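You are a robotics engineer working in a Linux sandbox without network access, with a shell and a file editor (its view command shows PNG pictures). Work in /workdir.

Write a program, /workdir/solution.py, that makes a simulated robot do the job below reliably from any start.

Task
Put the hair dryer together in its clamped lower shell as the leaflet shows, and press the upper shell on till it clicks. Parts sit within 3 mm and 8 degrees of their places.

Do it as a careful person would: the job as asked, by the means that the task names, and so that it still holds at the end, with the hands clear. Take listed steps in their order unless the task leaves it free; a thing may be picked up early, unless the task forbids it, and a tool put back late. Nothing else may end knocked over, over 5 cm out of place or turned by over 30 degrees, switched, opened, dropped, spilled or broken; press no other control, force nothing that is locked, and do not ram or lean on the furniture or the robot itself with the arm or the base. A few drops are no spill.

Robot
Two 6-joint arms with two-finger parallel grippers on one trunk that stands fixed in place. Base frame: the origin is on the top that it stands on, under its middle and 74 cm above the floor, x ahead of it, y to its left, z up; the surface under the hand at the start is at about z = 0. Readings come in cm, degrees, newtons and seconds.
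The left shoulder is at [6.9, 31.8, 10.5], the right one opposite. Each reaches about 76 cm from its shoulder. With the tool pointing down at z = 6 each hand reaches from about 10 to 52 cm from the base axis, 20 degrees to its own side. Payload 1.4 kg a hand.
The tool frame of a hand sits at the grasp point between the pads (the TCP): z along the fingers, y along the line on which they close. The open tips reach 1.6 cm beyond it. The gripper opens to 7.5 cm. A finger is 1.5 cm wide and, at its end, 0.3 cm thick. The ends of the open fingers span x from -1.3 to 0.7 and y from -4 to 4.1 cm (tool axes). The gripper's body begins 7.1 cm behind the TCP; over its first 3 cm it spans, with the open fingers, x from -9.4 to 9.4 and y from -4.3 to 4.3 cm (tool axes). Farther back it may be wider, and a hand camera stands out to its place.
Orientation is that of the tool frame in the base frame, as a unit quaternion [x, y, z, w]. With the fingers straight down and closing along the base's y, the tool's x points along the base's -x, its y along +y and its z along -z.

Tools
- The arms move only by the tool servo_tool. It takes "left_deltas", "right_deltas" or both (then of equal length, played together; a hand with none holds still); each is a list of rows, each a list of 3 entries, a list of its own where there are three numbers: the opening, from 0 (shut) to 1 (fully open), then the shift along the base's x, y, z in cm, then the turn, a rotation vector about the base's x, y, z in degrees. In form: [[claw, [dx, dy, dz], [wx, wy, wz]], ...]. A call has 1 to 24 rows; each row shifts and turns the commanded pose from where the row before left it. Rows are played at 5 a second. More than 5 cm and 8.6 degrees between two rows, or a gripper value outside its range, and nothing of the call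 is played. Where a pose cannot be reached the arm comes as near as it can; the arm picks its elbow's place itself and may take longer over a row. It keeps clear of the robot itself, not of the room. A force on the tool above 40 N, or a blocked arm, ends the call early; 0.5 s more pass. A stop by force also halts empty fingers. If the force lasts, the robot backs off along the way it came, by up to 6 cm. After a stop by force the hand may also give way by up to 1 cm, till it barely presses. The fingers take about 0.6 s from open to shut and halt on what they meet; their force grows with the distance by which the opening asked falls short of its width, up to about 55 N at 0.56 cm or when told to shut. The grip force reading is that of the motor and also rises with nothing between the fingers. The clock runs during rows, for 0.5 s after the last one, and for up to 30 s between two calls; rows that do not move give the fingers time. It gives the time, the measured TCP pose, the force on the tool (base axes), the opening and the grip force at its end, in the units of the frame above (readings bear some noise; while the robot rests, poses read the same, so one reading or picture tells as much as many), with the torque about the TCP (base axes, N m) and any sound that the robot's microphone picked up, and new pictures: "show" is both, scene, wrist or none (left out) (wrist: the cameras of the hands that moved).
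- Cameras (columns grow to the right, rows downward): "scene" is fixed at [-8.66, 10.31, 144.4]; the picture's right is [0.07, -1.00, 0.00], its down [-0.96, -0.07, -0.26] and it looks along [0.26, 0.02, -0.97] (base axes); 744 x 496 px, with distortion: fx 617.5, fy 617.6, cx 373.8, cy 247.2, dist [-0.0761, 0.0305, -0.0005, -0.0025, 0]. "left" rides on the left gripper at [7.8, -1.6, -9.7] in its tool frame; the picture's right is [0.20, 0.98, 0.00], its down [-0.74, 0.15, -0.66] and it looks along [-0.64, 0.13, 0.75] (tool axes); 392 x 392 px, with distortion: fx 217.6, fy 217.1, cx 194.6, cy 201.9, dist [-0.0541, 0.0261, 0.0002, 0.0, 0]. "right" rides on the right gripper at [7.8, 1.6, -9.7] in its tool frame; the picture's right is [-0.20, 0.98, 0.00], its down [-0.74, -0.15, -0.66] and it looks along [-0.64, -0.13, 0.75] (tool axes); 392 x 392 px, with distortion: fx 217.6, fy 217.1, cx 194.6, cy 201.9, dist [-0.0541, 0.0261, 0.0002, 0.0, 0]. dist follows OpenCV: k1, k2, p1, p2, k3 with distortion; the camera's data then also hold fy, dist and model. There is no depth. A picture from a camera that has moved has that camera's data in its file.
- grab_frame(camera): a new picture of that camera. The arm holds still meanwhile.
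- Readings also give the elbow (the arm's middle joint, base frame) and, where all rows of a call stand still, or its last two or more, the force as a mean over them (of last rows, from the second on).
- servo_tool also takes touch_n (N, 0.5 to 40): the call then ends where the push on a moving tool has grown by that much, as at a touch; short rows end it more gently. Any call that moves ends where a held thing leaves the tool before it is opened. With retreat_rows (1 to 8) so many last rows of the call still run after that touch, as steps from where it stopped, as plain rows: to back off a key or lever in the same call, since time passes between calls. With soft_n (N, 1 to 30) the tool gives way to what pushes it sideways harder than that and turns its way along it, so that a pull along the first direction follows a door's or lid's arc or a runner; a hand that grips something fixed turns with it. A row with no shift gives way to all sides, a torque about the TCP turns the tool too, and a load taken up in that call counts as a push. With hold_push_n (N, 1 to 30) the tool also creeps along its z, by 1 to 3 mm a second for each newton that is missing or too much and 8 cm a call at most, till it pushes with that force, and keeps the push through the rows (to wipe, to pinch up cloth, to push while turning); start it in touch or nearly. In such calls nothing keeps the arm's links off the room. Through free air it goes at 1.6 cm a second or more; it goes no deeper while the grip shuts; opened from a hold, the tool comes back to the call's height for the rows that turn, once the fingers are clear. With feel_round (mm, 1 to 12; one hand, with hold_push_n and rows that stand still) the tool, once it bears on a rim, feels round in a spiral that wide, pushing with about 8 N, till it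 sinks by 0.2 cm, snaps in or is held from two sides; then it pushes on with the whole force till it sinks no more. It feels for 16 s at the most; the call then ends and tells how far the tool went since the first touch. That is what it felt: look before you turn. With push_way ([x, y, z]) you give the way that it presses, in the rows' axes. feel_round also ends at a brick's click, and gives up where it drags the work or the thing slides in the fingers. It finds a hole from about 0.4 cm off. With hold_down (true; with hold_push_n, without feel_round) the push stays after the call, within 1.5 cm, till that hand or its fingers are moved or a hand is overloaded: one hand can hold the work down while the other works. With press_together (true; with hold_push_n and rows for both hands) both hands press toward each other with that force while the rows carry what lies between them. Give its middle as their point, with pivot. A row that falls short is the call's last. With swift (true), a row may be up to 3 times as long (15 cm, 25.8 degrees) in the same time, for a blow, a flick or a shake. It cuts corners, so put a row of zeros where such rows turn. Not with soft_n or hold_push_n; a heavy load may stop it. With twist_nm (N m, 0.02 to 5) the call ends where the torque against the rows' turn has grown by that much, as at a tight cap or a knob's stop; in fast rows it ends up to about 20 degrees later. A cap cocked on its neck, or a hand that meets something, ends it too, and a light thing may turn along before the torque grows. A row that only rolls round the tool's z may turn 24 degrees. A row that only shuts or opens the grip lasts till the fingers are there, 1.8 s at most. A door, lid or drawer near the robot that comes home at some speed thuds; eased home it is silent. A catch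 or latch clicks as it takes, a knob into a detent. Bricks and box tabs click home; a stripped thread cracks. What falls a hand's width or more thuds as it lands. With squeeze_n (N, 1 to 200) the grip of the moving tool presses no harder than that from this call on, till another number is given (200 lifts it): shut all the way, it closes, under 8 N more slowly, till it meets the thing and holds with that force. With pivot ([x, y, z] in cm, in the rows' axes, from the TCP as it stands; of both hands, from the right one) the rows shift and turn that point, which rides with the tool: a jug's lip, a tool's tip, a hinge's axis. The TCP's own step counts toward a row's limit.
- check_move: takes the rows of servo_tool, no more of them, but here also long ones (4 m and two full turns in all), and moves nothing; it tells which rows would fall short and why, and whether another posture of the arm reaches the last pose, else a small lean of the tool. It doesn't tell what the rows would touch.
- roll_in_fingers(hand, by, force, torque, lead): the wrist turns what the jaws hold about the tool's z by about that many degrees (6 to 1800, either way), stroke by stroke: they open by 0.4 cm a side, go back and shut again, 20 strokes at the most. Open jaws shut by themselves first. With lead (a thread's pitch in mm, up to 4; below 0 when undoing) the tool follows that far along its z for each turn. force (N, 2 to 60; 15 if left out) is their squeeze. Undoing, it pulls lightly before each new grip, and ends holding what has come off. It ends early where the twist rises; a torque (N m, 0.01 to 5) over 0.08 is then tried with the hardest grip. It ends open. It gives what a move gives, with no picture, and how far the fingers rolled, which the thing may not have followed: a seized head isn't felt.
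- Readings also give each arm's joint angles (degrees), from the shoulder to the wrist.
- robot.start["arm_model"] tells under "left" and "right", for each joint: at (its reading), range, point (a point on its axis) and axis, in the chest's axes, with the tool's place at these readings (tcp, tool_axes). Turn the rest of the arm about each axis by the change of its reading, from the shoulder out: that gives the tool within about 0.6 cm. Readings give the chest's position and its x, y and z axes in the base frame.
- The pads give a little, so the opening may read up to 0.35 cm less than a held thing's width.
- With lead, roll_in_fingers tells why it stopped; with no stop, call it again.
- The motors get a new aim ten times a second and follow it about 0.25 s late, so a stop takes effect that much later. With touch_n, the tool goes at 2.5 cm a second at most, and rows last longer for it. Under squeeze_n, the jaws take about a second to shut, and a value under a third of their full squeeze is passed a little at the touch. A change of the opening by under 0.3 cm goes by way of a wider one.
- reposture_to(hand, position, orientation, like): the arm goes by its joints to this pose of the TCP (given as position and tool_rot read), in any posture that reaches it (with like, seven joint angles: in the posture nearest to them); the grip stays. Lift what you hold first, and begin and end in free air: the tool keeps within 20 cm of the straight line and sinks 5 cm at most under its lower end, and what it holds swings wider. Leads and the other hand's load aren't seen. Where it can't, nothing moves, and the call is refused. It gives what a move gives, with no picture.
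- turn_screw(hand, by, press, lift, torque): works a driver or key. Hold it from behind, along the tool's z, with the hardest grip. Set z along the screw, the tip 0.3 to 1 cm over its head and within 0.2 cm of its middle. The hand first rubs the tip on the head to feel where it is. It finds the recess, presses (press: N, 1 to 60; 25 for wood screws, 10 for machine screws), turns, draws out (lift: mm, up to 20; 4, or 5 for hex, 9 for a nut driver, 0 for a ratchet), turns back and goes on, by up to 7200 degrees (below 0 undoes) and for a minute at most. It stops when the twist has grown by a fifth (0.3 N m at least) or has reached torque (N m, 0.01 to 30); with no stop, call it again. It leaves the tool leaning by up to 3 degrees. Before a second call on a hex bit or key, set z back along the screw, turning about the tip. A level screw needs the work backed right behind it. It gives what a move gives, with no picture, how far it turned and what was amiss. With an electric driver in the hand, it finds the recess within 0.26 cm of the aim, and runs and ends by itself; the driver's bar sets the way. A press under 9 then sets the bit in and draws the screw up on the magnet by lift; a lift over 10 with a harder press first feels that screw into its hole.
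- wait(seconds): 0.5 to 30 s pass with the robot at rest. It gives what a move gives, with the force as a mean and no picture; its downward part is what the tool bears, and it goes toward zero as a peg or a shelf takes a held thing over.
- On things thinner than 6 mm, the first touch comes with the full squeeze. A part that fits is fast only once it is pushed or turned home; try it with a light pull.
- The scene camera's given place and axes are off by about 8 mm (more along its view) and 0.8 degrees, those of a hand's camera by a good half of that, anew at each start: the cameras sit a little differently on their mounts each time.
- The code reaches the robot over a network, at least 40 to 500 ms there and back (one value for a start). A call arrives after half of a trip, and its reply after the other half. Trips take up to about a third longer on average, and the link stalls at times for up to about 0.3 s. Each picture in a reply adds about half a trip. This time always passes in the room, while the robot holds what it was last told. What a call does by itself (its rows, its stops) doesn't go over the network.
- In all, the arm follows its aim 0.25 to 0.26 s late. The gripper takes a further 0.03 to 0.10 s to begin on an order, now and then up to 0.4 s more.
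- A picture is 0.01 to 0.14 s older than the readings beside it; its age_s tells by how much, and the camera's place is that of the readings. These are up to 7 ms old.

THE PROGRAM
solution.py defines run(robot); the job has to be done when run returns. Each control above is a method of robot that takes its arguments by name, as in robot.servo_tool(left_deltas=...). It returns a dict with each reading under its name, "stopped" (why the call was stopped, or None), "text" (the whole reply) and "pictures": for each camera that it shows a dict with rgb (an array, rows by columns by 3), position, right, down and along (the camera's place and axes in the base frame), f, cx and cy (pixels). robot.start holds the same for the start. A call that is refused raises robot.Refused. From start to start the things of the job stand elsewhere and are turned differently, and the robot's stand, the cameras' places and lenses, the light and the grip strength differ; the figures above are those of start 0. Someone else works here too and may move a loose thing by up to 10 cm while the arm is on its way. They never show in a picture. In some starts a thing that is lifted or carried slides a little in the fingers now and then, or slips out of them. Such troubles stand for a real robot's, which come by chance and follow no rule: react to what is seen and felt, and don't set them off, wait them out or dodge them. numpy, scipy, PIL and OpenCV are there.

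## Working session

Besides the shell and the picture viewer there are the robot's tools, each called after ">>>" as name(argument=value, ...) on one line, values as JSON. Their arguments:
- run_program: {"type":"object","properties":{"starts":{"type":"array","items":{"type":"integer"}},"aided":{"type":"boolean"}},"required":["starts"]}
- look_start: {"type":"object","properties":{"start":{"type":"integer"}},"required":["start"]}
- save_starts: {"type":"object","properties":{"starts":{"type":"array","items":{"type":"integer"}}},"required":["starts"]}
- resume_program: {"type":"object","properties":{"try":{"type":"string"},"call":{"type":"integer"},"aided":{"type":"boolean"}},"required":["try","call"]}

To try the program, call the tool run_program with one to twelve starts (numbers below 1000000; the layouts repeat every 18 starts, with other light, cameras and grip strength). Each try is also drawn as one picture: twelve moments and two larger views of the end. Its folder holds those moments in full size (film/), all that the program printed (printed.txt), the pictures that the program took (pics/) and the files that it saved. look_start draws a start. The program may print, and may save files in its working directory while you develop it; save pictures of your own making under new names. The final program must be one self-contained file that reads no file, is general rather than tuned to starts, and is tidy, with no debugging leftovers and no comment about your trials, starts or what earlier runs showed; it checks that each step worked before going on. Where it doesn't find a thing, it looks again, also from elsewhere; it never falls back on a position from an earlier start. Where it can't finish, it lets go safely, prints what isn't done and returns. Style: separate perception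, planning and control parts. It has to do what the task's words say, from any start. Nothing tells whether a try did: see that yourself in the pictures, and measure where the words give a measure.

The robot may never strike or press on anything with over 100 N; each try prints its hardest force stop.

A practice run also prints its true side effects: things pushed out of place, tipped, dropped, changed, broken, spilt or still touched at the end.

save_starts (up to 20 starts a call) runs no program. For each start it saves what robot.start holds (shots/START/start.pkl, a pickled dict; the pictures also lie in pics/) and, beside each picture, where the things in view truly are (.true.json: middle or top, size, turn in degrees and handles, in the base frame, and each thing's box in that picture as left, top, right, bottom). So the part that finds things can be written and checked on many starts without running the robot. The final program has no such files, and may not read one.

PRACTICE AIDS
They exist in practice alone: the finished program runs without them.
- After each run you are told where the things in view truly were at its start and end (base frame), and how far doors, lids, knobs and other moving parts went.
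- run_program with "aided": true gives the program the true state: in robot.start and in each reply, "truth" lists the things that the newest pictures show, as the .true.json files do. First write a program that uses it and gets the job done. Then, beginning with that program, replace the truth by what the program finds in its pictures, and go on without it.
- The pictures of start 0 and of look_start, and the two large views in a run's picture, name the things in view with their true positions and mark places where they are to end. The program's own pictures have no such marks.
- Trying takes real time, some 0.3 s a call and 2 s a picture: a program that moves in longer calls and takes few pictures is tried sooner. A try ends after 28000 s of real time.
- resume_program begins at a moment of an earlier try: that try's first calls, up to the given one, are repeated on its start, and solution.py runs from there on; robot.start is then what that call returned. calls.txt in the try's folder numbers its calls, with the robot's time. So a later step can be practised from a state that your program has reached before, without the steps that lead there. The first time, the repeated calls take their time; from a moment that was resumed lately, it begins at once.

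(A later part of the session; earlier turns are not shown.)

```bash
cd /workdir && cat src/70_job.py
```

```text
# ======================================================================================================================
# Control: the job
# ======================================================================================================================

class Assembly:
    TRIES = 40                                   # steps that one part may take
    PATIENCE = 6                                 # times that the same setback may come
    SQUEEZE = 35.
    MOVED = [1.5, 1.5, .1, 1, 1, 12]             # what may have happened to a part on the table ...
    SLIPPED = [.3, .01, .4, .1, 8, .1]           # ... in the fingers ...
    NUDGED = [.4, .4, .4, 5, 5, 5]               # ... and in the dryer

    def __init__(self, robot):
        self.robot, self.world = robot, World(robot.start)
        self.arms = {hand: Arm(robot, self.world, hand) for hand in HANDS}
        self.fitted, self.oriented, self.trusted, self.failed = [], set(), None, []

    # ---- looking

    def park(self, hand):
        if abs(self.world.belief.joints(hand) - PARK).max() > 5:
            self.arms[hand].travel(PARK)

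    def arm(self, hand):
        """An arm to work with, once the other is out of its way."""
        self.park(other_hand(hand))
        return self.arms[hand]

    def scene(self):
        return self.world.picture('scene', self.robot.grab_frame(camera='scene')['pictures']['scene'])

    def look(self, arm, anchor=None):
        """A picture from a hand, which also tells anew where the arm is against the fixture and the rack.
        The anchor is the one of them that has to be in it."""
        world, picture = self.world, arm.look()
        for thing in (LOWER_SHELL, RACK):
            if thing in world.known and world.best_pictures([picture], thing, world.pose(thing), .03):
                if not world.track(picture, thing) and thing is anchor:
                    world.belief.slacken(arm.hand, .7)
                    world.track(picture, thing)
        return picture

    def prepare(self):
        """Find how the cameras sit on the hands, raise the arms and find the workplace."""
        world = self.world
        world.survey.append(world.picture('scene', self.robot.start['pictures']['scene']))
        world.map_room()
        for hand in HANDS:
            world.calibrate(world.picture(hand, self.robot.start['pictures'][hand]))
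        for hand in HANDS:
            self.park(hand)
        world.survey.append(self.scene())
        world.study_survey()
        for _ in range(3):
            self.survey()
            if all(thing in world.known for thing in (LOWER_SHELL, RACK, LEAFLET)):
                break
        if LOWER_SHELL not in world.known:
            raise Setback('the lower shell was not found')
        self.take_stock(world.survey[::-1][:-1])

    def survey(self, count=3):
        """Look over the table with both hands."""
        world, pictures = self.world, []
        for hand in HANDS:
            for k, q in enumerate(survey_views(world, hand, count)):
                with suppress(Setback):
                    self.arm(hand).travel(q, (5., 2.6)[k % 2])
                    pictures.append(self.arms[hand].look())
                    world.calibrate(pictures[-1])
                    for thing in (LOWER_SHELL, RACK, LEAFLET):
                        if thing in world.known and world.best_pictures(pictures[-1:], thing, world.pose(thing)):
                            world.track(pictures[-1], thing)
        world.survey += pictures
        world.study_survey()
        return pictures

    def take_stock(self, pictures):
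        """Look for the parts whose places are not known, those that are plainest to see first."""
        for part in sorted(PARTS, key=lambda part: (part is not UPPER_SHELL, -part.clarity)):
            if part not in self.world.known and part not in self.fitted:
                self.world.recognise(part, pictures)

    def close_look(self, place, thing, earlier=()):
        """A picture of a place from near by, from another side than the earlier ones."""
        eyes = [picture.pose[:3, 3] for picture in earlier]
        views = [(*view, hand) for hand in HANDS if (view := close_view(self.world, hand, place, thing.mesh.radius, [thing], eyes))]
        if not views:
            raise Setback(f'no way to look at the {thing.name}')
        _, q, hand = min(views, key=lambda view: view[0] + 2 * bool(earlier and view[2] != earlier[0].camera))
        self.arm(hand).travel(q, FULL_OPENING)
        return self.look(self.arms[hand])

    def inspect(self, part, place):
        """Find out how a part lies near that place, from two sides or more."""
        world = self.world
        hints = [world.pose(part)] if part in world.known else []
        earlier = hints if part in self.oriented else []
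        pictures = [self.close_look(place, part)]
        for enough in (np.inf, part.sure, World.GOOD + .05, World.GOOD + .05):
            quality = world.recognise(part, pictures, place, hints)
            if quality > enough and world.settle_direction(part, pictures, earlier):
                self.oriented.add(part)
                self.check_neighbours(part, pictures)
                return True
            if len(pictures) == 4 or len(pictures) > 1 and not quality:
                return False
            place = part.middle(world.pose(part)) if quality else place
            pictures.append(self.close_look(place, part, pictures))

    def confirm(self, part, picture):
        """Tell whether a part is where it has been left, looking from other sides if a picture leaves doubt."""
        pictures = [picture]
        while not self.world.bears_out(pictures[-1], part):
            if len(pictures) == 3:
                return False
            pictures.append(self.close_look(part.middle(self.world.pose(part)), part, pictures))
        return True

    def check_neighbours(self, part, pictures):
        """Bring the loose parts around a part up to date, so that the hand keeps clear of them."""
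        world = self.world
        for other in PARTS:
            if other in world.known and other not in [part, *self.fitted, *DISC_PARTS]:
                T = world.pose(other)
                near = length(other.middle(T) - part.middle(world.pose(part))) < 10 + other.mesh.radius
                views = world.best_pictures(pictures, other, T)[:2] if near else []
                if views and not any([world.track(picture, other, self.MOVED) for picture in views]):
                    if not world.recognise(other, pictures, other.middle(T)):
                        world.put(other, T, self.MOVED)

    def find(self, part):
        """Make sure of a loose part: where it was seen last, then wherever new pictures suggest."""
        world = self.world
        if part in world.known and self.inspect(part, part.middle(world.pose(part))):
            return
        for thorough in (False, True):
            world.forget(part)
            pictures = self.survey() if thorough else []
            for hand in HANDS:
                self.park(hand)
            pictures.append(self.scene())
            seen = [part.middle(world.pose(part))] if world.recognise(part, pictures) else []
            for place in seen or world.candidates(part, part.rests + part.props, pictures)[:1 + 2 * thorough]:
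                if self.inspect(part, place):
                    return
        world.forget(part)
        raise Setback(f'the {part.name} was not found')

    # ---- handling

    def above(self, hand, T):
        q = self.world.belief.joints_for(hand, raised(T, HOVER))
        if joint_room(q) < -1:
            raise Setback(f'the {hand} hand cannot reach there')
        return q

    def pick(self, arm, part, planned, width):
        world, hand = self.world, arm.hand
        grip = inv(world.pose(part)) @ planned
        way = joint_angles(hand, raised(planned, np.c_[[0, 1, 2, HOVER]]))
        openings = np.minimum(width + np.array([2.2, 1.5, 1., .7, .5]), FULL_OPENING)
        space = Space(world, hand, but=[part])
        opening = next((opening for opening in openings if space.gaps(way, opening, 0).min() > .1), openings[-1])
        arm.travel(self.above(hand, planned), opening)
        for height, leeway in ((HOVER, self.MOVED), (1.6, None)):
            arm.settle(raised(world.pose(part) @ grip, height), .05 * height + .05)
            fit = world.track(self.look(arm), part, leeway)
            change = difference(planned, world.pose(part) @ grip)
            if leeway and not fit or length(change[:3]) > 2.5 or length(change[3:]) > 15:
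                raise Setback(f'the {part.name} is not where it was')
        self.reach_round(arm, part, world.pose(part) @ grip, width, opening)
        self.grasp(arm, width, opening)
        felt, world.widths[hand] = part.as_felt(grip, width, world.opening[hand])
        if not self.holds(arm):
            self.let_go(arm, opening)
            raise Setback(f'the fingers did not close on the {part.name}')
        off = untwist(inv(arm.tool) @ world.pose(part) @ grip) * [1, 0, 1, 0, 1, 0]
        world.put(part, twist(off) @ inv(felt), [.1, .03, .1, .5, 2, .5], hand)
        arm.glide(shift(z=HOVER) @ arm.tool, .5)
        self.check_hold(arm, part)

    def reach_round(self, arm, part, goal, width, opening):
        """Bring the open fingers to their grip. Where that is low, they go down till they touch."""
        underside = apply(self.world.pose(part), part.mesh.vertices)[:, 2].min()
        height = apply(goal, finger_balls(opening)[:, :3])[:, 2].min() - underside
        if width > SNUG and height < .9:
            arm.straddle(goal)
        else:
            if opening < width + 1.2 and abs(goal[2, 1]) < .1:
                arm.line_up(goal, .3, .06)
            if height > .3:
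                return arm.settle(goal, .08, .12)
            arm.lower(goal, .07)
        arm.glide(arm.tool)

    def grasp(self, arm, width, opening):
        """Shut the fingers. Where they meet something wider than is due, try a little higher."""
        for retry in (True, True, False):
            arm.set_opening(0, squeeze_n=self.SQUEEZE)
            if not retry or self.world.opening[arm.hand] < width + .3:
                return
            arm.set_opening(opening)
            arm.settle(raised(arm.tool, .3), .08, .08)

    def holds(self, arm):
        return -.36 < self.world.opening[arm.hand] - self.world.widths[arm.hand] < .3 and self.world.opening[arm.hand] > .1

    def check_hold(self, arm, part, anchor=None):
        """See that a part is still in the fingers, and how."""
        if not self.holds(arm):
            raise Setback(f'the {part.name} slipped out')
        self.world.track(self.look(arm, anchor), part, self.SLIPPED)

    def let_go(self, arm, opening):
        """Stop pressing, open the fingers as far as there is room, and draw them up."""
        arm.glide(arm.tool)
        part = self.world.held(arm.hand)
        if part:
            self.world.belief.hand_over(part.name, None)
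        arm.set_opening(opening)
        reached = self.world.opening[arm.hand]
        if reached < min(opening, FULL_OPENING) - .12:
            arm.set_opening(reached - .05)
        arm.glide(raised(arm.tool, HOVER), .5)

    def put_down(self, arm, part, place):
        world = self.world
        place = shift(z=world.support(part.middle(place)[:2], 1.)[0]) @ place

        def goal():
            return place @ inv(world.belief.local(part.name))
        arm.travel(self.above(arm.hand, goal()))
        self.check_hold(arm, part)
        arm.settle(shift(z=1.6) @ goal(), .3, .4)
        arm.line_up(goal(), .9, .3)
        arm.lower(goal())
        world.touch_down(part, place[2, 3])
        self.let_go(arm, world.widths[arm.hand] + 1.2)
        world.belief.loosen(part.name, [.2, .2, .05, 1, 1, 3])
        self.trusted = part if world.track(self.look(arm), part, self.MOVED) else None

    def work_in(self, arm, goal):
        """Lower a part into its seat, wriggling where it catches. Gives the height that seems to be left."""
        for size in (0, .45, .65, .85):
            if size:
                arm.wriggle(goal, size)
            arm.lower(goal, .07, arm.FIRM if size else arm.TOUCH)
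            if arm.height_over(goal) < .2:
                break
        return arm.height_over(goal) if length(difference(arm.tool, goal)[:2]) < .35 else np.inf

    def insert(self, arm, part, anchor, seat):
        """Set a part into the lower shell or the rack."""
        world, entry = self.world, part.entry + .3 * (anchor is RACK)

        def goal():
            return world.pose(anchor) @ seat @ inv(world.belief.local(part.name))
        arm.travel(self.above(arm.hand, goal()))
        self.check_hold(arm, part, anchor)
        for allowed in (.3, .55 * part.entry, .55 * part.entry):
            arm.settle(shift(z=entry + 1.3) @ goal(), .2, .3)
            arm.line_up(goal(), entry + .8, .15)
            self.check_hold(arm, part, anchor)
            arm.line_up(goal(), entry + .25, .05)
            if (left := self.work_in(arm, goal())) < allowed:
                break
            arm.glide(shift(z=entry + 2) @ goal())
            world.belief.loosen(part.name, np.multiply(self.SLIPPED, .25))
        else:
            raise Setback(f'the {part.name} did not go in')
        self.let_go(arm, world.widths[arm.hand] + .5)
        world.belief.loosen(part.name, [.08, .08, max(.1, left - .1), 1, 1, 1])
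        self.trusted = part if self.confirm(part, self.look(arm)) else None

    def press(self, point):
        """Press on a point of the upper shell with shut fingers, harder and harder till it clicks."""
        world = self.world
        hand, T = press_pose(world, point) or (None, None)
        if hand is None:
            raise Setback('no hand can press there')
        arm = self.arm(hand)
        arm.travel(self.above(hand, world.pose(LOWER_SHELL) @ T), 0.)
        self.look(arm, LOWER_SHELL)
        goal = world.pose(LOWER_SHELL) @ T
        arm.settle(shift(z=1.6) @ goal, .2, .3)
        arm.line_up(goal, .9, .15)
        arm.lower(goal)
        for depth in (1.4, 2.2, 3., 3.6):
            arm.push(goal, depth)
            if arm.clicked or arm.reply[f'{hand}_force'][2] > 25:
                break
        arm.glide(shift(z=HOVER) @ goal)
        world.track(self.look(arm), UPPER_SHELL, self.NUDGED)

    def in_place(self, part):
        distance, angle = part.misfit(self.world.in_dryer(part))
        return distance < .28 and angle < 7

    # ---- the job

    def advance(self, part):
        """Tell whether a part is in its place. If it is not, take it one step nearer."""
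        world = self.world
        if not world.holder(part) and self.trusted is not part:
            self.find(part)
        if world.evidence.get(part, 0) < 0:
            world.turn_round(part)
        if not world.holder(part) and self.in_place(part):
            return True
        self.trusted = None
        step = Router(world, part, self.failed).next_step()
        if step is None:
            raise Setback(f'no grip takes the {part.name} to its place')
        self.failed.append(step)
        self.carry_out(step, part)
        self.failed = self.failed[:-1] if world.holder(part) else []
        return False

    def carry_out(self, step, part):
        world, arm = self.world, self.arm(step.hand)
        if not world.holder(part):
            self.pick(arm, part, step.tool, step.width)
        elif step.anchor:
            self.insert(arm, part, step.anchor, inv(world.pose(step.anchor)) @ step.tool @ world.belief.local(part.name))
        else:
            self.put_down(arm, part, step.tool @ world.belief.local(part.name))

    def recover(self):
        """After a setback, see what the hands still hold, and take them out of the work."""
        world = self.world
        for arm in self.arms.values():
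            with suppress(Setback):
                stopped = arm.reply.get('stopped')
                arm.send([arm.command] * 4)
                if stopped:
                    arm.resync()
            part = world.held(arm.hand)
            if part and not self.holds(arm):
                T = world.pose(part)
                self.oriented.discard(part)
                world.put(part, shift(z=min(0, part.seat[2, 3] - T[2, 3])) @ T, self.MOVED)

    def fit(self, part):
        """Bring a part to its place."""
        self.trusted = part if part in DISC_PARTS and part in self.world.known else None
        self.failed, setbacks = [], []
        for _ in range(self.TRIES):
            try:
                if self.advance(part):
                    self.fitted.append(part)
                    return
            except Setback as setback:
                print(f'{part.name}: {setback}')
                self.recover()
                setbacks.append(str(setback))
                if setbacks.count(setbacks[-1]) == self.PATIENCE:
                    break
        raise Setback(f'the {part.name} could not be fitted')

    def check_inside(self):
        """Look at all that has been fitted. Gives the parts that are not in their places."""
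        world, doubted = self.world, list(self.fitted)
        for part in doubted:
            world.belief.loosen(part.name, [.05, .05, .05, 1, 1, 1])
        pictures = []
        while doubted and len(pictures) < 6:
            pictures.append(self.close_look(doubted[0].middle(world.pose(doubted[0])), doubted[0], pictures[-1:]))
            shown = [part for part in doubted if world.best_pictures(pictures[-1:], part, world.pose(part))]
            good = [part for part in shown if world.bears_out(pictures[-1], part) and self.in_place(part)]
            doubted = [part for part in doubted[1:] + doubted[:1] if part not in good]
        return [part for part in PARTS if part in doubted]

    def close(self):
        """Set the upper shell on and press it till it clicks."""
        for arm in self.arms.values():
            arm.clicked = False
        self.fit(UPPER_SHELL)
        for point in PRESS_POINTS:
            try:
                self.press(point)
            except Setback as setback:
                print(f'pressing: {setback}')
                self.recover()
            if any(arm.clicked for arm in self.arms.values()):
                return
        raise Setback('the upper shell did not click')

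    def give_up(self, arm, part):
        """Put a held part down at a free place, or else on what is below it."""
        world = self.world
        with suppress(Setback):
            if step := Router(world, part).way_down():
                self.carry_out(step, part)
        with suppress(Setback):
            if world.holder(part):
                arm.lower(shift(z=-apply(world.pose(part), part.mesh.vertices)[:, 2].min()) @ arm.tool)
                self.let_go(arm, world.widths[arm.hand] + 1.2)

    def withdraw(self):
        """Put down what is still held and take the hands clear."""
        for arm in self.arms.values():
            if part := self.world.held(arm.hand):
                self.give_up(arm, part)
            with suppress(Setback):
                self.park(arm.hand)

    def run(self):
        try:
            self.prepare()
            for part in PARTS[:-1]:
                self.fit(part)
            for part in self.check_inside():
                self.fitted.remove(part)
                self.fit(part)
            self.close()
            print('The hair dryer is assembled and its upper shell has clicked home.')
        except Setback as setback:
            missing = ', '.join(part.name for part in PARTS if part not in self.fitted) or 'none'
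            print(f'Not done: {setback}. Parts that are not in their places: {missing}.')
        self.withdraw()


def run(robot):
    Assembly(robot).run()
```

```bash
cd /workdir && cat src/50_planning.py
```

```text
# ======================================================================================================================
# Planning
# ======================================================================================================================

PARK = np.array([0., -30, 0, -35, 0, 0])
CRUISE = 9.        # no loose part is that tall
UNKNOWN = 27.5     # nor is the leaflet
HOVER = 3.5
ROOM = 2.5         # degrees that are kept from the joints' limits ...
EASE = 6.          # ... and where there is a free choice
SNUG = FULL_OPENING - .45    # round anything wider the fingers are set down one after the other
TILTS = grid(range(-180, 180, 90), (0, 10, 20, 30, 40, 43, 47, 50, 60, 70, 80)).sum(1)


def other_hand(hand):
    return HANDS[hand == HANDS[0]]


def raised(T, height):
    """A tool pose drawn back by that much, as nearly upward as open fingers can leave a part."""
    closing = T[..., :3, 1]
    way = np.where(abs(closing[..., 2:]) < .85, unit([0, 0, 1] - closing * closing[..., 2:]), -T[..., :3, 2])
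    return shift(*np.moveaxis(height * way, -1, 0)) @ T


def subdivided(hand, corners, step):
    """Postures along a broken line in joint space, `step` cm or 2.6 times as many degrees apart at the most."""
    path = [corners[0]]
    for a, b in zip(corners, corners[1:]):
        poses = tool_pose(hand, np.linspace(a, b, 9))
        moves = difference(poses[:-1], poses[1:])
        size = max(8 * length(moves[:, :3]).max(), 8 * length(moves[:, 3:]).max() / 2.6, abs(b - a).max() / 3.5)
        path += list(np.linspace(a, b, int(np.ceil(size / step)) + 1)[1:])


class Space:
    """The room that one arm has, with what it holds."""
    MARGIN = .7    # kept by all but the fingers and their load

    def __init__(self, world, hand, opening=None, but=(), loaded=True, other=None):
        self.world, self.hand, self.blocks = world, hand, world.blocks(but)
        self.opening = world.opening[hand] if opening is None else opening
        self.other = world.balls(other_hand(hand)) if other is None else robot_balls(other_hand(hand), other, FULL_OPENING)
        self.floor = 0 if LEAFLET in world.known else UNKNOWN
        part = world.held(hand) if loaded else None
        self.load = [np.insert(apply(world.belief.local(part.name), thinned(part.mesh.points, 80)), 3, .05, 1)] if part else []

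    def measure(self, q, opening=None, margin=MARGIN):
        """For each posture, the least gap to anything and the height of the hand's lowest point."""
        centres, radii = robot_balls(self.hand, q, self.opening if opening is None else opening, self.load)
        radii = radii + margin * (np.arange(len(radii)) <= ARM_BALL_COUNT + len(PALM_BALLS))
        upper, wrist = len(LINK_BALLS[0]) + len(LINK_BALLS[1]), ARM_BALL_COUNT
        lowest = (centres[:, upper:, 2] - radii[upper:]).min(1)
        gaps = [lowest - self.floor, (self.world.wall_distance(centres[:, upper - 2:]) - radii[upper - 2:]).min(1) + 2]

        points, sizes = centres[:, upper - 3:], radii[upper - 3:]
        low, high = points.min((0, 1)) - 9, points.max((0, 1)) + 9
        for block in self.blocks:
            if length(block.T[:3, 3] - np.clip(block.T[:3, 3], low, high)) < length(block.half):
                gaps.append((block.distance(points) - sizes).min(1))
        gaps.append((length(centres[:, wrist:, None] - centres[:, None, :upper + 2])
                     - radii[wrist:, None] - radii[:upper + 2]).min((1, 2)) + margin)
        near = length(self.other[0] - np.clip(self.other[0], low, high)) < self.other[1]
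        if near.any():
            gaps.append((length(points[:, :, None] - self.other[0][near]) - sizes[:, None] - self.other[1][near]).min((1, 2)) - 1)
        return np.min(gaps, 0), lowest

    def gaps(self, q, *options):
        return np.concatenate([self.measure(q[k:k + 64], *options)[0] for k in range(0, len(q), 64)])

    def way_out(self, q):
        """Postures that take the hand straight up from q, leaning where that is needed to reach."""
        (gap,), (lowest,) = self.measure(q[None])
        T, heights = tool_pose(self.hand, q), np.arange(0, min(CRUISE + 1.5 - lowest, 12), .7)
        best, merit = q[None], -np.inf
        if len(heights) < 2 or self.floor:
            return best
        outward = -rz(q[0])[:3, 1]
        for lean, axis in [(0, outward)] + [(lean, axis) for lean in (12, 24, 36) for axis in (T[:3, 1], -T[:3, 1], outward)]:
            steps = np.c_[0 * heights, 0 * heights, heights, np.outer(lean * np.clip((heights - 1) / 8, 0, 1), axis)]
            path = joint_angles(self.hand, stepped(T, steps))
            path = path[:np.argmin(np.r_[joint_room(path) > min(ROOM, joint_room(q)) - .5, False])]
            gaps, lows = self.measure(path) if len(path) else ([], [])
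            count = np.argmin(np.r_[np.greater(gaps, min(gap, .4) - .15), False])
            if count and min(lows[count - 1], CRUISE) + min(gaps[count - 1], 1.5) - lean / 30 > merit:
                best, merit = path[:count], min(lows[count - 1], CRUISE) + min(gaps[count - 1], 1.5) - lean / 30
            if merit > CRUISE:
                break
        return best

    def shortfall(self, corners):
        """By how much a way fails to keep its distance. Near its ends it may be as close and as low as they are."""
        path = subdivided(self.hand, corners, 1.5)
        gaps, lows = self.measure(path)
        steps = np.arange(len(path))
        need_gap = np.minimum(1.5, np.minimum(gaps[0] + .1 * steps, gaps[-1] + .1 * steps[::-1]) - .3)
        need_low = np.minimum(CRUISE, np.minimum(lows[0] + .3 * steps, lows[-1] + .3 * steps[::-1]) - 1.5)
        return max((need_gap - gaps).max(), (need_low - lows).max() / 3)

    def path(self, start, goal):
        """Postures from start to goal, one for each row of a move, or None."""
        ends = tool_pose(self.hand, np.array([start, goal]))
        if length(ends[0, :3, 3] - ends[1, :3, 3]) < 10 and abs(goal - start).max() < 40 and self.shortfall([start, goal]) <= 0:
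            return subdivided(self.hand, [start, goal], 1.5)
        out, back = self.way_out(start), self.way_out(goal)[::-1]
        a, b = out[-1], back[0]

        def drawn_in(q, share):
            return q + share * (PARK - q) * [0, 1, 1, 1, 1, 0]
        shares = sorted(grid(*[(0, .12, .3, .6, 1)] * 2).tolist(), key=sum)
        ways = [[a, drawn_in(a, first), drawn_in(b, second), b] for first, second in shares]
        for _ in range(120):
            p, r = (drawn_in(q, self.world.rng.uniform()) + self.world.rng.normal(0, [15, 10, 10, 10, 10, 30]) for q in (a, b))
            ways += [[a, p, r, b]] * bool(joint_room(np.array([p, r])).min() > EASE)
        way, least = None, 1.4
        for other in ways:
            if least > 0 and (shortfall := self.shortfall(other)) < least:
                way, least = other, shortfall
        if way is None:
            return None
        return np.vstack([out[:-1:2], subdivided(self.hand, way, 2.4 if self.load else 3.), back[:0:-2][::-1]])


def camera_poses(world, hand, q):
    return tool_pose(hand, q) @ world.belief.local((hand, 'mount'))


def survey_views(world, hand, count):
    """Postures whose pictures add most to the top view."""
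    q = world.rng.uniform([-95, -50, -40, -75, -50, -115], [95, 35, 60, 15, 50, 115], (2500, 6))
    q[:, 3] -= q[:, 1] + q[:, 2]
    q = q[(joint_room(q) > EASE) & (tool_pose(hand, q)[:, 2, 3] > 14)]
    cells = TopView.CELLS[::10, ::10].reshape(-1, 2)
    wanted = (world.wall_distance(cells) > -3 - 20 * (LEAFLET not in world.known)) & (cells[:, 0] > 0)
    wanted &= length(cells - BASE[hand][:2]) < np.minimum(length(cells - BASE[other_hand(hand)][:2]) + 15, 75)
    seen = world.overview.layer(0)[1][::10, ::10].ravel()[wanted]
    cameras = camera_poses(world, hand, q)
    P = apply(inv(cameras), np.insert(cells[wanted], 2, 0, 1))
    x, y = np.moveaxis(P[..., :2] / np.maximum(P[..., 2:], .1), -1, 0)
    worth = ((abs(x) < .8) & (y > -.85) & (y < -.05)) * np.clip(215 * cameras[:, 2:3, 3] / np.square(P).sum(-1), 0, 6) ** 2
    space, views = Space(world, hand, other=PARK), []
    for _ in range(count):
        gains = np.log((seen + worth + 5) / (seen + 5)).sum(1)
        order = np.argsort(-gains)[:300]
        free = order[space.gaps(q[order]) > 2.5]
        if len(free):
            views.append(q[free[0]])
            seen = seen + worth[free[0]]
    return sorted(views, key=lambda view: view[0])


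def close_view(world, hand, target, radius, but=(), avoid=()):
    """Cost and posture of a good look at a target, from another side than the places to avoid; or None."""
    count, rng = 3000, world.rng
    azimuth = np.degrees(np.arctan2(*(target - BASE[hand])[1::-1]))
    swing, pitch, side, roll, far = rng.uniform([-30, -70, -40, -115, 1], [30, 15, 40, 115, 2], (count, 5)).T
    rays = unit(np.c_[rng.uniform([-.3, -.55], [.3, -.2], (count, 2)), np.ones(count)]) * ((18 + radius) * far)[:, None]
    T = rz(azimuth + swing) @ ry(pitch) @ rx(side) @ rz(roll) @ DOWN
    T[:, :3, 3] = target - (T[:, :3, :3] @ apply(world.belief.local((hand, 'mount')), rays)[..., None])[..., 0]
    q = joint_angles(hand, T)
    q, far = q[joint_room(q) > EASE], far[joint_room(q) > EASE]
    eyes = camera_poses(world, hand, q)[:, :3, 3]
    sight = unit(eyes - target)
    cost = 2 * far + 6 * (sight[:, 2] - .88) ** 2 + abs(q - world.belief.joints(hand)).sum(1) / 400 + abs(q[:, 5]) / 300
    for place in avoid:
        cost += 3 * np.exp(-np.square(sight - unit(place - target)).sum(1) / .3)
    order = np.argsort(cost)[:128]
    if not len(order):
        return None
    gaps, lows = Space(world, hand, other=PARK).measure(q[order])
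    lines = target + np.linspace(.08, .9, 25)[:, None] * (eyes[order] - target)[:, None]
    hidden = np.min([block.distance(lines).min(1) for block in world.blocks(but)], 0) < .4
    cost = cost[order] + 4 * hidden + np.where((gaps > 2) & (lows > CRUISE - 1), 0, np.inf)
    return (cost.min(), q[order[cost.argmin()]]) if np.isfinite(cost.min()) else None


@dataclass(eq=False)
class Grip:
    T: np.ndarray        # the tool's pose in the part's frame
    width: float
    cost: float
    taken: bool = False  # a grip that is already taken may come nearer to the limits


@dataclass(eq=False)
class Step:
    """Where a hand is to take hold of a part, or to let go of the one that it holds."""
    hand: str
    tool: np.ndarray
    width: float
    anchor: Thing        # what takes the part in there; none on the table


def hand_balls(hand, opening):
    return np.vstack([PALM_BALLS, CAMERA_BALL[hand], finger_balls(opening)])


def grips_of(hand, part):
    """All grips that touch a part with the pads alone."""
    grips = []
    for pinch in part.pinches:
        balls = hand_balls(hand, pinch.width + .3)
        for (rank, standoff), side, tilt in product(enumerate(pinch.standoffs), (0, 180), TILTS):
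            T = pinch.T @ rz(side) @ ry(tilt) @ shift(-pinch.corner, 0, standoff + TIP) @ DOWN
            gap = min((block.distance(apply(T, balls[:, :3])) - balls[:, 3]).min() for block in part.blocks)
            if abs(tilt) <= 50 if pinch.inside else gap > 0:
                grips.append(Grip(T, pinch.width, pinch.cost + .2 * rank))
    return grips


def table_places(world, part):
    """Poses in which a part can be put down clear of everything, and what each costs."""
    taken = world.wall_distance(TopView.CELLS) < 4
    for block in world.blocks(but=[part]):
        taken |= block.distance(np.insert(TopView.CELLS, 2, min(block.T[2, 3], 5), -1)) < .3
    clear, bare = distance_transform_edt(~taken, TopView.CELL), world.overview.share('table')
    x, y, yaw = grid(np.arange(10, 68, 5), np.arange(-55, 66, 5), np.arange(0, 180 if part.reversible and not part.round else 360, 30)).T
    usual, present = part.rests[0], part.rest_near(world.pose(part))
    places = np.concatenate([shift(x, y) @ rz(yaw) @ shift(*-part.middle(rest)[:2]) @ rest
                             for rest in [usual, present][:1 + (abs(present - usual).max() > .5)]])
    outline = apply(places, thinned(part.mesh.points, 40))[..., :2]
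    at = tuple(np.moveaxis(np.clip((outline - TopView.CELLS[0, 0]) / TopView.CELL, 0, np.subtract(taken.shape, 1)), -1, 0).astype(int))
    free = clear[at].min(1)
    cost = np.exp(-free / 3) + 1.5 * (1 - bare[at].mean(1))
    return places[free > 1.5], cost[free > 1.5]


def press_pose(world, point):
    """The hand that best presses on a point of the dryer, and its pose in the dryer's frame."""
    lean, side, yaw = grid(range(-30, 31, 10), range(-30, 31, 10), range(0, 360, 30)).T
    poses = shift(*point) @ ry(lean) @ rx(side) @ rz(yaw) @ shift(z=TIP) @ DOWN
    options = []
    for hand in HANDS:
        q = joint_angles(hand, shift(z=np.array([[0], [HOVER]])) @ world.pose(LOWER_SHELL) @ poses)
        room = joint_room(q).min(0)
        cost = np.hypot(lean, side) / 20 + np.exp(-room / 8) + abs(q[0, :, 5]) / 200 + length(world.pose(LOWER_SHELL)[:3, 3] - BASE[hand]) / 50
        order = [k for k in np.argsort(cost) if room[k] > ROOM + 1][:40]
        if order:
            gaps = Space(world, hand, 0., [UPPER_SHELL, *PARTS], other=PARK).gaps(q[0, order])
            options += [(cost[k], hand, poses[k]) for k, gap in zip(order, gaps) if gap > .5]
    return min(options, key=lambda option: option[0])[1:] if options else None


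class Router:
    """Finds the best chain of grips that takes a part to its seat. Between two grips the part is put down.
    A move is a hand with a grip; each has a cost at each place. Steps that have failed before are shunned."""
    PUT_DOWN, SHUNNED = 2., 1.5

    def __init__(self, world, part, failed=()):
        self.world, self.part, self.failed = world, part, failed
        twins, self.twin_costs = part.twins
        spots, spot_costs = table_places(world, part)
        self.anchors = dict.fromkeys(range(len(twins)), LOWER_SHELL)
        if part in DISC_PARTS and RACK in world.known:
            spots = np.concatenate([world.pose(RACK) @ DISCS[part.name][0] @ twins, spots])
            spot_costs = np.r_[self.twin_costs, spot_costs]
            self.anchors.update(dict.fromkeys(range(len(twins), 2 * len(twins)), RACK))
        self.places = np.concatenate([world.pose(LOWER_SHELL) @ part.seat @ twins, spots, world.pose(part) @ twins])
        self.place_costs = np.r_[self.twin_costs, spot_costs + self.PUT_DOWN, np.full(len(twins), np.inf)]
        self.seats, self.spots, self.origins = np.split(np.arange(len(self.places)), [len(twins), -len(twins)])
        self.spaces = {hand: Space(world, hand, but=[part], loaded=False, other=PARK) for hand in HANDS}
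        self.moves = [(hand, grip) for hand in HANDS for grip in grips_of(hand, part)]
        self.fresh = len(self.moves)
        if holder := world.holder(part):
            self.moves += [(holder, Grip(twin @ inv(world.belief.local(part.name)), world.widths[holder], cost, True))
                           for twin, cost in zip(*part.twins)]
        self.costs = np.array([self.reach_costs(*move) for move in self.moves], np.float32)
        self.checked = np.zeros(self.costs.shape, bool)

    def postures(self, hand, grip, places):
        """Joint angles at the grip and above it."""
        T = self.places[places] @ grip.T
        return joint_angles(hand, np.array([T, raised(T, HOVER)]))

    def reach_costs(self, hand, grip):
        belief, balls, T = self.world.belief, hand_balls(hand, grip.width), self.places @ grip.T
        lean, lowest = 180 - tilt_of(T), (T[:, 2, :3] @ balls[:, :3].T - balls[:, 3]).min(1) + T[:, 2, 3]
        reach = length(T[:, :3, 3] - BASE[hand])
        places = np.flatnonzero((lean < 85) & (lowest > -.6 * grip.taken) & (reach < 78))
        q = self.postures(hand, grip, places)
        room = np.minimum(joint_room(q), joint_room(q - belief.joints(hand) + belief.posture[hand].q)).min(0) + 2.5 * grip.taken
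        seated = places < len(self.seats)
        cost = grip.cost + (.6 + .6 * seated) * (lean[places] / 40) ** 2 + seated * np.maximum(reach[places] - 52, 0) / 8
        cost += np.exp(-np.maximum(room - ROOM, 0) / 4)
        for step in self.failed:
            if step.hand == hand and len(places):
                change = difference(step.tool, T[places])
                cost += self.SHUNNED * np.exp(-np.square(change / [3, 3, 3, 25, 25, 25]).sum(1))
        costs = np.full(len(T), np.inf)
        costs[places] = np.where(room > ROOM + 1, cost, np.inf)
        return costs

    def check(self, move, places):
        """Add the cost of tight room to a move at those places. Tells if there was news."""
        places = places[~self.checked[move, places] & np.isfinite(self.costs[move, places])]
        if len(places):
            hand, grip = self.moves[move]
            q = self.postures(hand, grip, places).reshape(-1, 6)
            opening = grip.width + (1.2 if grip.width > SNUG else .5)
            wide, narrow = (self.spaces[hand].gaps(q, *options).reshape(2, -1).min(0) + .2 * grip.taken
                            for options in ((opening,), (grip.width, .15)))
            wide = np.minimum(wide, narrow)
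            cost = .5 * np.exp(-np.maximum(wide, 0) / .15) + 12 * np.maximum(-wide, 0)
            self.costs[move, places] += np.where(narrow > -.1 - .4 * grip.taken, cost, np.inf)
            self.checked[move, places] = True
        return len(places) > 0

    def chain(self):
        """Total cost, and the (move, from, to) of each step of the cheapest chain as far as it has been checked."""
        onward, stages = np.full(len(self.places), np.inf), []
        for _ in range(4):
            onward[self.seats] = 0
            totals = self.costs + (self.place_costs + onward).astype(np.float32)
            targets, carried = totals.argmin(1), totals.min(1)
            picks = (self.costs + carried[:, None])[:self.fresh]
            stages.append((targets, picks.argmin(0)))
            onward = picks.min(0)
        held = len(self.moves) > self.fresh
        starts = carried[self.fresh:] if held else onward[self.origins] + self.twin_costs
        steps, place = [], None if held else self.origins[starts.argmin()]
        for targets, picks in stages[::-1]:
            move = self.fresh + starts.argmin() if place is None else picks[place]
            steps.append((move, place, targets[move]))
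            place = targets[move]
            if place in self.seats:
                break
        return starts.min(), steps

    def step(self, move, place):
        hand, grip = self.moves[move]
        return Step(hand, self.places[place] @ grip.T, grip.width, self.anchors.get(place))

    def next_step(self):
        """The first step of the best chain, or None."""
        for _ in range(1500):
            cost, steps = self.chain()
            if not np.isfinite(cost):
                return None
            news = False
            for move, origin, target in steps:
                news |= self.check(move, np.unique([target, *([] if origin is None else [origin])]))
                if news:
                    self.check(move, np.argsort(self.costs[move] + self.place_costs)[:12])
            if not news:
                move, origin, target = steps[0]
                return self.step(move, target if origin is None else origin)
        return None

    def way_down(self):
        """A step that puts the part that is held down anywhere, or None."""
        move = self.fresh + self.twin_costs.argmin()
        self.check(move, self.spots[np.argsort((self.costs[move] + self.place_costs)[self.spots])[:100]])
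        costs = np.where(self.checked[move], self.costs[move] + self.place_costs, np.inf)[self.spots]
        return self.step(move, self.spots[costs.argmin()]) if np.isfinite(costs.min()) else None
```

```bash
cd /workdir && cat src/60_arm.py dev/drivers.py && cat dev/trace_.py
```

```text
# ======================================================================================================================
# Control: one arm
# ======================================================================================================================

class Setback(Exception):
    """A step did not work out. The job goes on from how things stand."""


def line(start, goal, step):
    """Poses along a straight line, without its start."""
    move = difference(start, goal)
    count = int(max(length(move[:3]) / step, length(move[3:]) / (3 * step))) + 1
    return list(stepped(start, np.outer(np.arange(1, count + 1) / count, move)))


class Arm:
    """Moves a hand to true poses. The bias is what the command needs on top to overcome sag and friction."""
    BIAS_LIMIT = np.array([1., 1., 1.4, 3., 3., 3.])
    CLOSE = np.array([.01, .01, .03, .08, .08, .08])
    USUAL_LAG = np.array([.9, .9, 1.6, 2.6, 2.6, 2.6])
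    TOUCH, FIRM = .7, 1.1    # a hand that lags so far behind its aim has met something, or pushes on it

    def __init__(self, robot, world, hand):
        self.robot, self.world, self.hand = robot, world, hand
        self.command, self.bias = read_pose(robot.start, hand), np.zeros(6)
        self.claw, self.reply, self.clicked = min(world.opening[hand] / FULL_OPENING, 1.), robot.start, False

    @property
    def tool(self):
        return self.world.belief.tool(self.hand)

    def command_at(self, q):
        """The command that takes the joints to q."""
        plain = tool_pose(self.hand, np.clip(self.world.belief.readings_at(self.hand, q), JOINT_LOW - 1, JOINT_HIGH + 1))
        biased = stepped(plain, self.bias)
        return biased if joint_room(joint_angles(self.hand, biased)) > -3 else plain

    def command_for(self, T):
        q = self.world.belief.joints_for(self.hand, T)
        if joint_room(q) < -4:
            raise Setback(f'the {self.hand} hand cannot reach there')
        return self.command_at(q)

    def resync(self):
        """Take the measured pose for the commanded one, which is not known after a stop."""
        self.command, self.bias = read_pose(self.reply, self.hand), np.zeros(6)

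    def send(self, commands, **options):
        """Play commanded poses. Steps that are too long for one row are split."""
        poses = [self.command]
        for command in commands:
            move = difference(poses[-1], command)
            poses += line(poses[-1], command, 2.5) if length(move[:3]) > 4.8 or length(move[3:]) > 8.4 else [command]
        for first in range(0, len(poses) - 1, 24):
            part = np.array(poses[first:first + 25])
            rows = [[self.claw, step[:3].tolist(), step[3:].tolist()] for step in difference(part[:-1], part[1:])]
            self.reply = self.robot.servo_tool(**{f'{self.hand}_deltas': rows}, show='none', **options)
            self.world.read(self.reply)
            self.clicked |= any(word in str(self.reply.get('heard')) for word in ('snap', 'click'))
            self.command = part[-1]
            if self.reply['stopped'] or 'out of reach' in self.reply['text']:
                self.resync()
                raise Setback(self.reply['stopped'] or f'the {self.hand} hand fell short')

    def set_opening(self, opening, **options):
        self.claw = float(np.clip(opening / FULL_OPENING, 0, 1))
        self.send([self.command] * 2, **options)

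    def look(self):
        return self.world.picture(self.hand, self.robot.grab_frame(camera=self.hand)['pictures'][self.hand])

    def travel(self, q, opening=None):
        """Go to a posture by a clear path. An empty hand takes on a new opening on the way."""
        widest = max(self.world.opening[self.hand], opening or 0)
        path = Space(self.world, self.hand, widest).path(self.world.belief.joints(self.hand), q)
        if path is None:
            raise Setback(f'no clear path for the {self.hand} hand')
        if opening is not None:
            self.claw = min(opening / FULL_OPENING, 1.)
        commands = []
        for posture in path[1:]:
            self.bias *= .8
            commands.append(self.command_at(posture))
        self.send(commands + commands[-1:])
        if (abs(difference(self.command, read_pose(self.reply, self.hand))) > self.USUAL_LAG).any():
            self.send([self.command] * 3)
            if (abs(difference(self.command, read_pose(self.reply, self.hand))) > self.USUAL_LAG).any():
                self.resync()
                self.send([self.command_at(q)] * 2)

    def glide(self, goal, step=.7):
        """Go to a pose in a straight line."""
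        self.send([self.command_for(T) for T in line(self.tool, goal, step)])

    def height_over(self, goal):
        return self.tool[2, 3] - goal[2, 3]

    def correct(self, goal, upward=True):
        """Add to the bias from what is missing to the goal."""
        error = difference(self.tool, goal)
        error -= np.clip(error, -self.CLOSE, self.CLOSE)
        error[2] = error[2] if upward else min(error[2], 0)
        self.bias = np.clip(self.bias + .6 * error, -self.BIAS_LIMIT, self.BIAS_LIMIT)

    def settle(self, goal, sideways, upward=.2, tries=6):
        """Go to a pose and work off the remaining error."""
        self.glide(goal)
        for _ in range(tries):
            error = difference(self.tool, goal)
            if length(error[:2]) < sideways and abs(error[2]) < upward and length(error[3:]) < 1:
                break
            self.correct(goal)
            self.send([self.command_for(goal)])

    def line_up(self, goal, height, sideways):
        """Come down in short steps to that height over a pose. The joints do not turn back, so friction stays the same."""
        aim = shift(z=self.height_over(goal)) @ goal
        self.send([self.command_for(aim)])
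        for _ in range(12):
            error, left = difference(self.tool, goal), self.height_over(goal)
            if left < height + .12 and length(error[:2]) < sideways and length(error[3:]) < .5:
                break
            self.correct(aim, upward=False)
            aim = shift(z=np.clip(height, left - .3, left)) @ goal
            self.send([self.command_for(aim)])

    def lower(self, goal, sideways=.3, lag=TOUCH):
        """Go down in short steps, each once the hand is on the line to a pose, till something holds it up."""
        aim, waited = self.height_over(goal), 0
        while aim > -2.5 and self.height_over(goal) - aim < lag:
            self.correct(shift(z=self.height_over(goal)) @ goal)
            astray = length(difference(self.tool, goal)[:2]) > sideways and self.height_over(goal) > .4
            waited = waited + 1 if astray and waited < 2 else 0
            aim -= 0 if waited else .3
            self.send([self.command_for(shift(z=aim) @ goal)])

    def straddle(self, goal):
        """Set the open fingers down round a flat thing that barely fits between them. One goes first and nudges it."""
        closing, tip = unit(goal[:3, 1] * [1, 1, 0]), apply(goal, [0, FULL_OPENING / 2, TIP])

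        def beside(out, roll):
            return twist(np.r_[tip + out * closing, roll * DEG * np.cross([0, 0, 1], closing)]) @ shift(*-tip) @ goal
        self.line_up(beside(.5, 5), .7, .1)
        self.lower(beside(.5, 5), .1)
        level = shift(z=self.height_over(beside(.5, 5)))
        self.settle(level @ beside(-.4, 5), .08)
        self.glide(level @ beside(-.4, 0), .2)
        self.lower(level @ beside(-.4, 0), .1)

    def wriggle(self, goal, size):
        """Circle round the line to a pose under a light push."""
        centre = self.command_for(shift(z=self.height_over(goal) - .4) @ goal)
        angle = np.arange(23) * .9
        radius = size * np.minimum(np.minimum(angle / 4, 1), (angle[-1] - angle) / 9)
        steps = np.c_[np.cos(angle), np.sin(angle), 0 * angle, 0 * angle, 0 * angle, 3 * np.sin(.6 * angle)]
        self.send(list(stepped(centre, steps * radius[:, None])))

    def push(self, goal, depth):
        """Aim that far below the present height, on the line down to a pose."""
        self.send(line(self.command, self.command_for(shift(z=self.height_over(goal) - depth) @ goal), .2))
import numpy as np, pickle, time, functools
NAMES={'upper shell':'upper dryer shell'}
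def instrument(S, tap):
    f=open('log.txt','w'); tr=open('tracks.pkl','wb'); st={'goal':None}
    def log(*a): print('[%d]'%tap.n,*a,file=f,flush=True)
    def wrap(cls,name):
        def deco(fn):
            old=getattr(cls,name); setattr(cls,name,lambda self,*a,**k: fn(old,self,*a,**k))
        return deco
    def yaw(T): return np.degrees(np.arctan2(T[1,0]-T[0,1],T[0,0]+T[1,1]))
    def vs(w,th):
        t=tap.truth.get(NAMES.get(th.name,th.name))
        if th not in w.known or th not in S.PARTS: return ''
        T=w.pose(th); s='at %s y%.0f'%(th.middle(T),yaw(T))
        if t: s+=' err %s y%.0f (t%s)'%(th.middle(T)-t['centre'],(yaw(T)-t['yaw']-90+90)%180-90,t['tilt'])
        if th in w.evidence: s+=' ev%.1f'%w.evidence[th]
        if w.holder(th): s+=' loc %s'%(S.untwist(w.belief.local(th.name)@S.inv(st.get('L',np.eye(4))))*[1,1,1,57.3,57.3,57.3])
        return s
    @wrap(S.World,'picture')
    def _(old,w,cam,data): p=old(w,cam,data); p.n=tap.n; return p
    @wrap(S.World,'track')
    def _(old,w,p,th,*a,**k):
        with w.at(p): T0=w.relation(p,th)(w.belief.x)
        fit=old(w,p,th,*a,**k)
        with w.at(p): T1=w.relation(p,th)(w.belief.x)
        pickle.dump((p.n,p.camera,th.name,T0,T1,fit and fit.quality),tr); tr.flush()
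        d=S.difference(p.pose@T0,p.pose@T1)
        log('  track',p.n,th.name,'q%.2f c%.2f e%.2f n%d d%s'%(fit.quality,fit.colours,fit.edges,fit.size,d) if fit else 'FAIL',vs(w,th)); return fit
    @wrap(S.World,'recognise')
    def _(old,w,th,pics,*a):
        t=time.process_time(); q=old(w,th,pics,*a); log('recognise',th.name,[p.n for p in pics],'q%.2f'%q,vs(w,th),'%.0fs'%(time.process_time()-t))
        for p in pics[-3:] if a else []:
            if q:
                with w.at(p): T1=w.relation(p,th)(w.belief.x)
                pickle.dump((p.n,p.camera,th.name,T1,T1,q),tr)
        return q
    @wrap(S.Router,'next_step')
    def _(old,r):
        t0=time.process_time(); out=old(r); cost,steps=r.chain()
        log('ROUTE',r.part.name,'NONE' if out is None else ' > '.join('%s lean%.0f w%.1f to %s'%(r.moves[m][0],180-S.tilt_of(r.places[t]@r.moves[m][1].T),r.moves[m][1].width,r.places[t][:2,3].round()) for m,o,t in steps)+' %.1f (%.0fs)'%(cost,time.process_time()-t0)); return out
    @wrap(S.Arm,'send')
    def _(old,arm,*a,**k):
        try: return old(arm,*a,**k)
        finally:
            if st['goal'] is not None: log('     ',st['what'],S.difference(st['goal'],arm.tool),'F',np.round(arm.reply[arm.hand+'_force'],1),'o',arm.reply[arm.hand+'_opening'])
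    for name in ('settle','line_up','push','lower','wriggle'):
        @wrap(S.Arm,name)
        def _(old,arm,goal,*a,name=name,**k):
            st['goal'],st['what']=goal,name
            try: return old(arm,goal,*a,**k)
            finally: st['goal']=None
    @wrap(S.Arm,'set_opening')
    def _(old,arm,o,**k): old(arm,o,**k); log('opening',arm.hand,'%.2f ->'%o,arm.reply[arm.hand+'_opening'],'grip',arm.reply[arm.hand+'_grasp_force'])
    for name in ('pick','put_down','insert','find','press','recover','survey','check_inside'):
        if hasattr(S.Assembly,name):
            @wrap(S.Assembly,name)
            def _(old,job,*a,name=name,**k):
                if name=='pick': st['L']=S.inv(a[2])@job.world.pose(a[1])
                log(name.upper(),*[getattr(x,'name',getattr(x,'hand','')) for x in a],'t',tap.last.get('t'))
                try: return old(job,*a,**k)
                except S.Setback as e: log('SETBACK',e); raise
    @wrap(S.Assembly,'in_place')
    def _(old,job,part):
        ok=old(job,part); T=job.world.in_dryer(part)
        if S.length(T[:3,3]-part.seat[:3,3])<3: log('IN PLACE?',part.name,ok,T[:3,3]-part.seat[:3,3],np.round(part.misfit(T),2),'truth',tap.truth.get(NAMES.get(part.name,part.name)))
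        return ok
    return log
def job(S, tap, arg):
    log=instrument(S,tap); job=S.Assembly(tap)
    if arg is None: return job.run()
    job.prepare()
    for k in arg:
        try: job.fit(S.PARTS[k]) if k<10 else job.close()
        except S.Setback as e:
            print('GAVE UP',e)
            if any(job.world.held(h) for h in S.HANDS): break
    print('fitted',[p.name[:6] for p in job.fitted])
    job.withdraw()
def dither(S, tap, arg):
    job=S.Assembly(tap); w=job.world; rng=np.random.default_rng(1); hand='left'; arm=job.arms[hand]
    w.survey.append(w.picture('scene', tap.start['pictures']['scene'])); w.map_room()
    for h in S.HANDS: job.park(h)
    A=np.array([.45,.8,.6,.7,.45,.5])
    def wave(amp,n,rep): return np.repeat([amp*(1-k/n)*(-1)**k for k in range(n)],rep)
    modes={'plain':None,'1.3/6/1':wave(1.3,6,1),'2/8/1':wave(2,8,1),'1.2/6/2':wave(1.2,6,2)}
    res={m:[] for m in modes}
    w.survey.append(job.scene()); w.study_survey(); base=S.shift(38,22,13.5)@S.ry(-12)@S.DOWN
    arm.travel(S.joint_angles(hand,base))
    for trial in range(9):
        for m,wv in modes.items():
            goal=S.stepped(base,rng.uniform(-1,1,6)*[2,3,1,2,2,4]); arm.bias*=.5
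            arm.glide(S.shift(z=1.5)@goal); arm.glide(goal); E=[S.difference(goal,arm.tool)]
            for k in range(4):
                if wv is None: arm.correct(goal); arm.send([arm.command_for(goal)])
                else:
                    if k: arm.correct(goal)
                    else: arm.bias*=1
                    c=arm.command_for(goal); q=S.joint_angles(hand,c)
                    arm.send(list(S.tool_pose(hand,q+np.outer(wv,A*[1,1,-1,1,1,1])))+[c])
                E.append(S.difference(goal,arm.tool))
            res[m].append(E)
    for m,E in res.items():
        E=np.array(E); print(m); 
        for k in range(5): print('   ',k,'rms',np.sqrt((E[:,k]**2).mean(0)).round(3).tolist())
def drop(S, tap, arg):
    """lets go of some parts on their way, to practise finding them again"""
    log=instrument(S,tap); job=S.Assembly(tap); job.PATIENCE=4
    fit,drops=arg; rng=np.random.default_rng(int(abs(tap.start['pictures']['scene']['position'][0])*1e4))
    left={S.PARTS[k]:int(rng.integers(4,24)) for k in drops}; old=S.Arm.send
    def send(arm,commands,**k):
        part=arm.world.held(arm.hand); commands=list(commands)
        if part not in left: return old(arm,commands,**k)
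        if left[part]>len(commands): left[part]-=len(commands); return old(arm,commands,**k)
        n=left.pop(part); old(arm,commands[:n],**k)
        log('LET GO',part.name,'at',part.middle(arm.world.pose(part)))
        c=min(1,(arm.world.opening[arm.hand]+1)/7.5); z=[0,0,0]
        arm.reply=tap.servo_tool(**{arm.hand+'_deltas':[[c,z,z]]*3+[[0,z,z]]*2},show='none'); arm.world.read(arm.reply)
        raise S.Setback('let go')
    S.Arm.send=send
    job.prepare()
    for k in fit:
        try: job.fit(S.PARTS[k]) if k<10 else job.close()
        except S.Setback as e:
            print('GAVE UP',e)
            if any(job.world.held(h) for h in S.HANDS): break
    print('fitted',[p.name[:6] for p in job.fitted])
    job.withdraw()
"""dev wrapper: logs calls, pictures and world snapshots; drivers"""
import pickle, time, copy, os, traceback, numpy as np, sys
np.set_printoptions(precision=2, suppress=True, linewidth=190)
class Tap:
    def __init__(s, robot):
        s._r, s.start, s.Refused, s.n, s.f, s.truth, s.last = robot, robot.start, robot.Refused, 0, open('calls.pkl', 'wb'), {}, robot.start
        s.note('start', {}, robot.start)
    def note(s, name, kw, r):
        for t in r.get('truth', []): s.truth[t['name']] = t
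        pickle.dump((name, kw, r), s.f); s.f.flush(); s.last = r
    def __getattr__(s, name):
        def call(**kw):
            r = getattr(s._r, name)(**kw); s.n += 1; s.note(name, kw, r)
            if r.get('stopped'): print('   [%d] STOPPED' % s.n, r['stopped'])
            for l in r.get('text','').splitlines():
                if any(x in l for x in ('sound','heard','click','thud','crack','microphone')): print('   [%d]' % s.n, l)
            return r
        return call
def drive(S, robot, name, arg):
    import importlib, drivers
    tap = Tap(robot); t = time.process_time()
    try: getattr(drivers, name)(S, tap, arg)
    except Exception: traceback.print_exc(file=sys.stdout)
    import resource
    print('calls', tap.n, 'cpu %.0f s' % (time.process_time() - t), 'robot time', tap.last.get('t'), 'MB', resource.getrusage(0).ru_maxrss // 1024)
def load(run):
    out = []
    with open(f'/workdir/runs/{run}/calls.pkl', 'rb') as f:
        while True:
            try: out.append(pickle.load(f))
            except EOFError: return out
```

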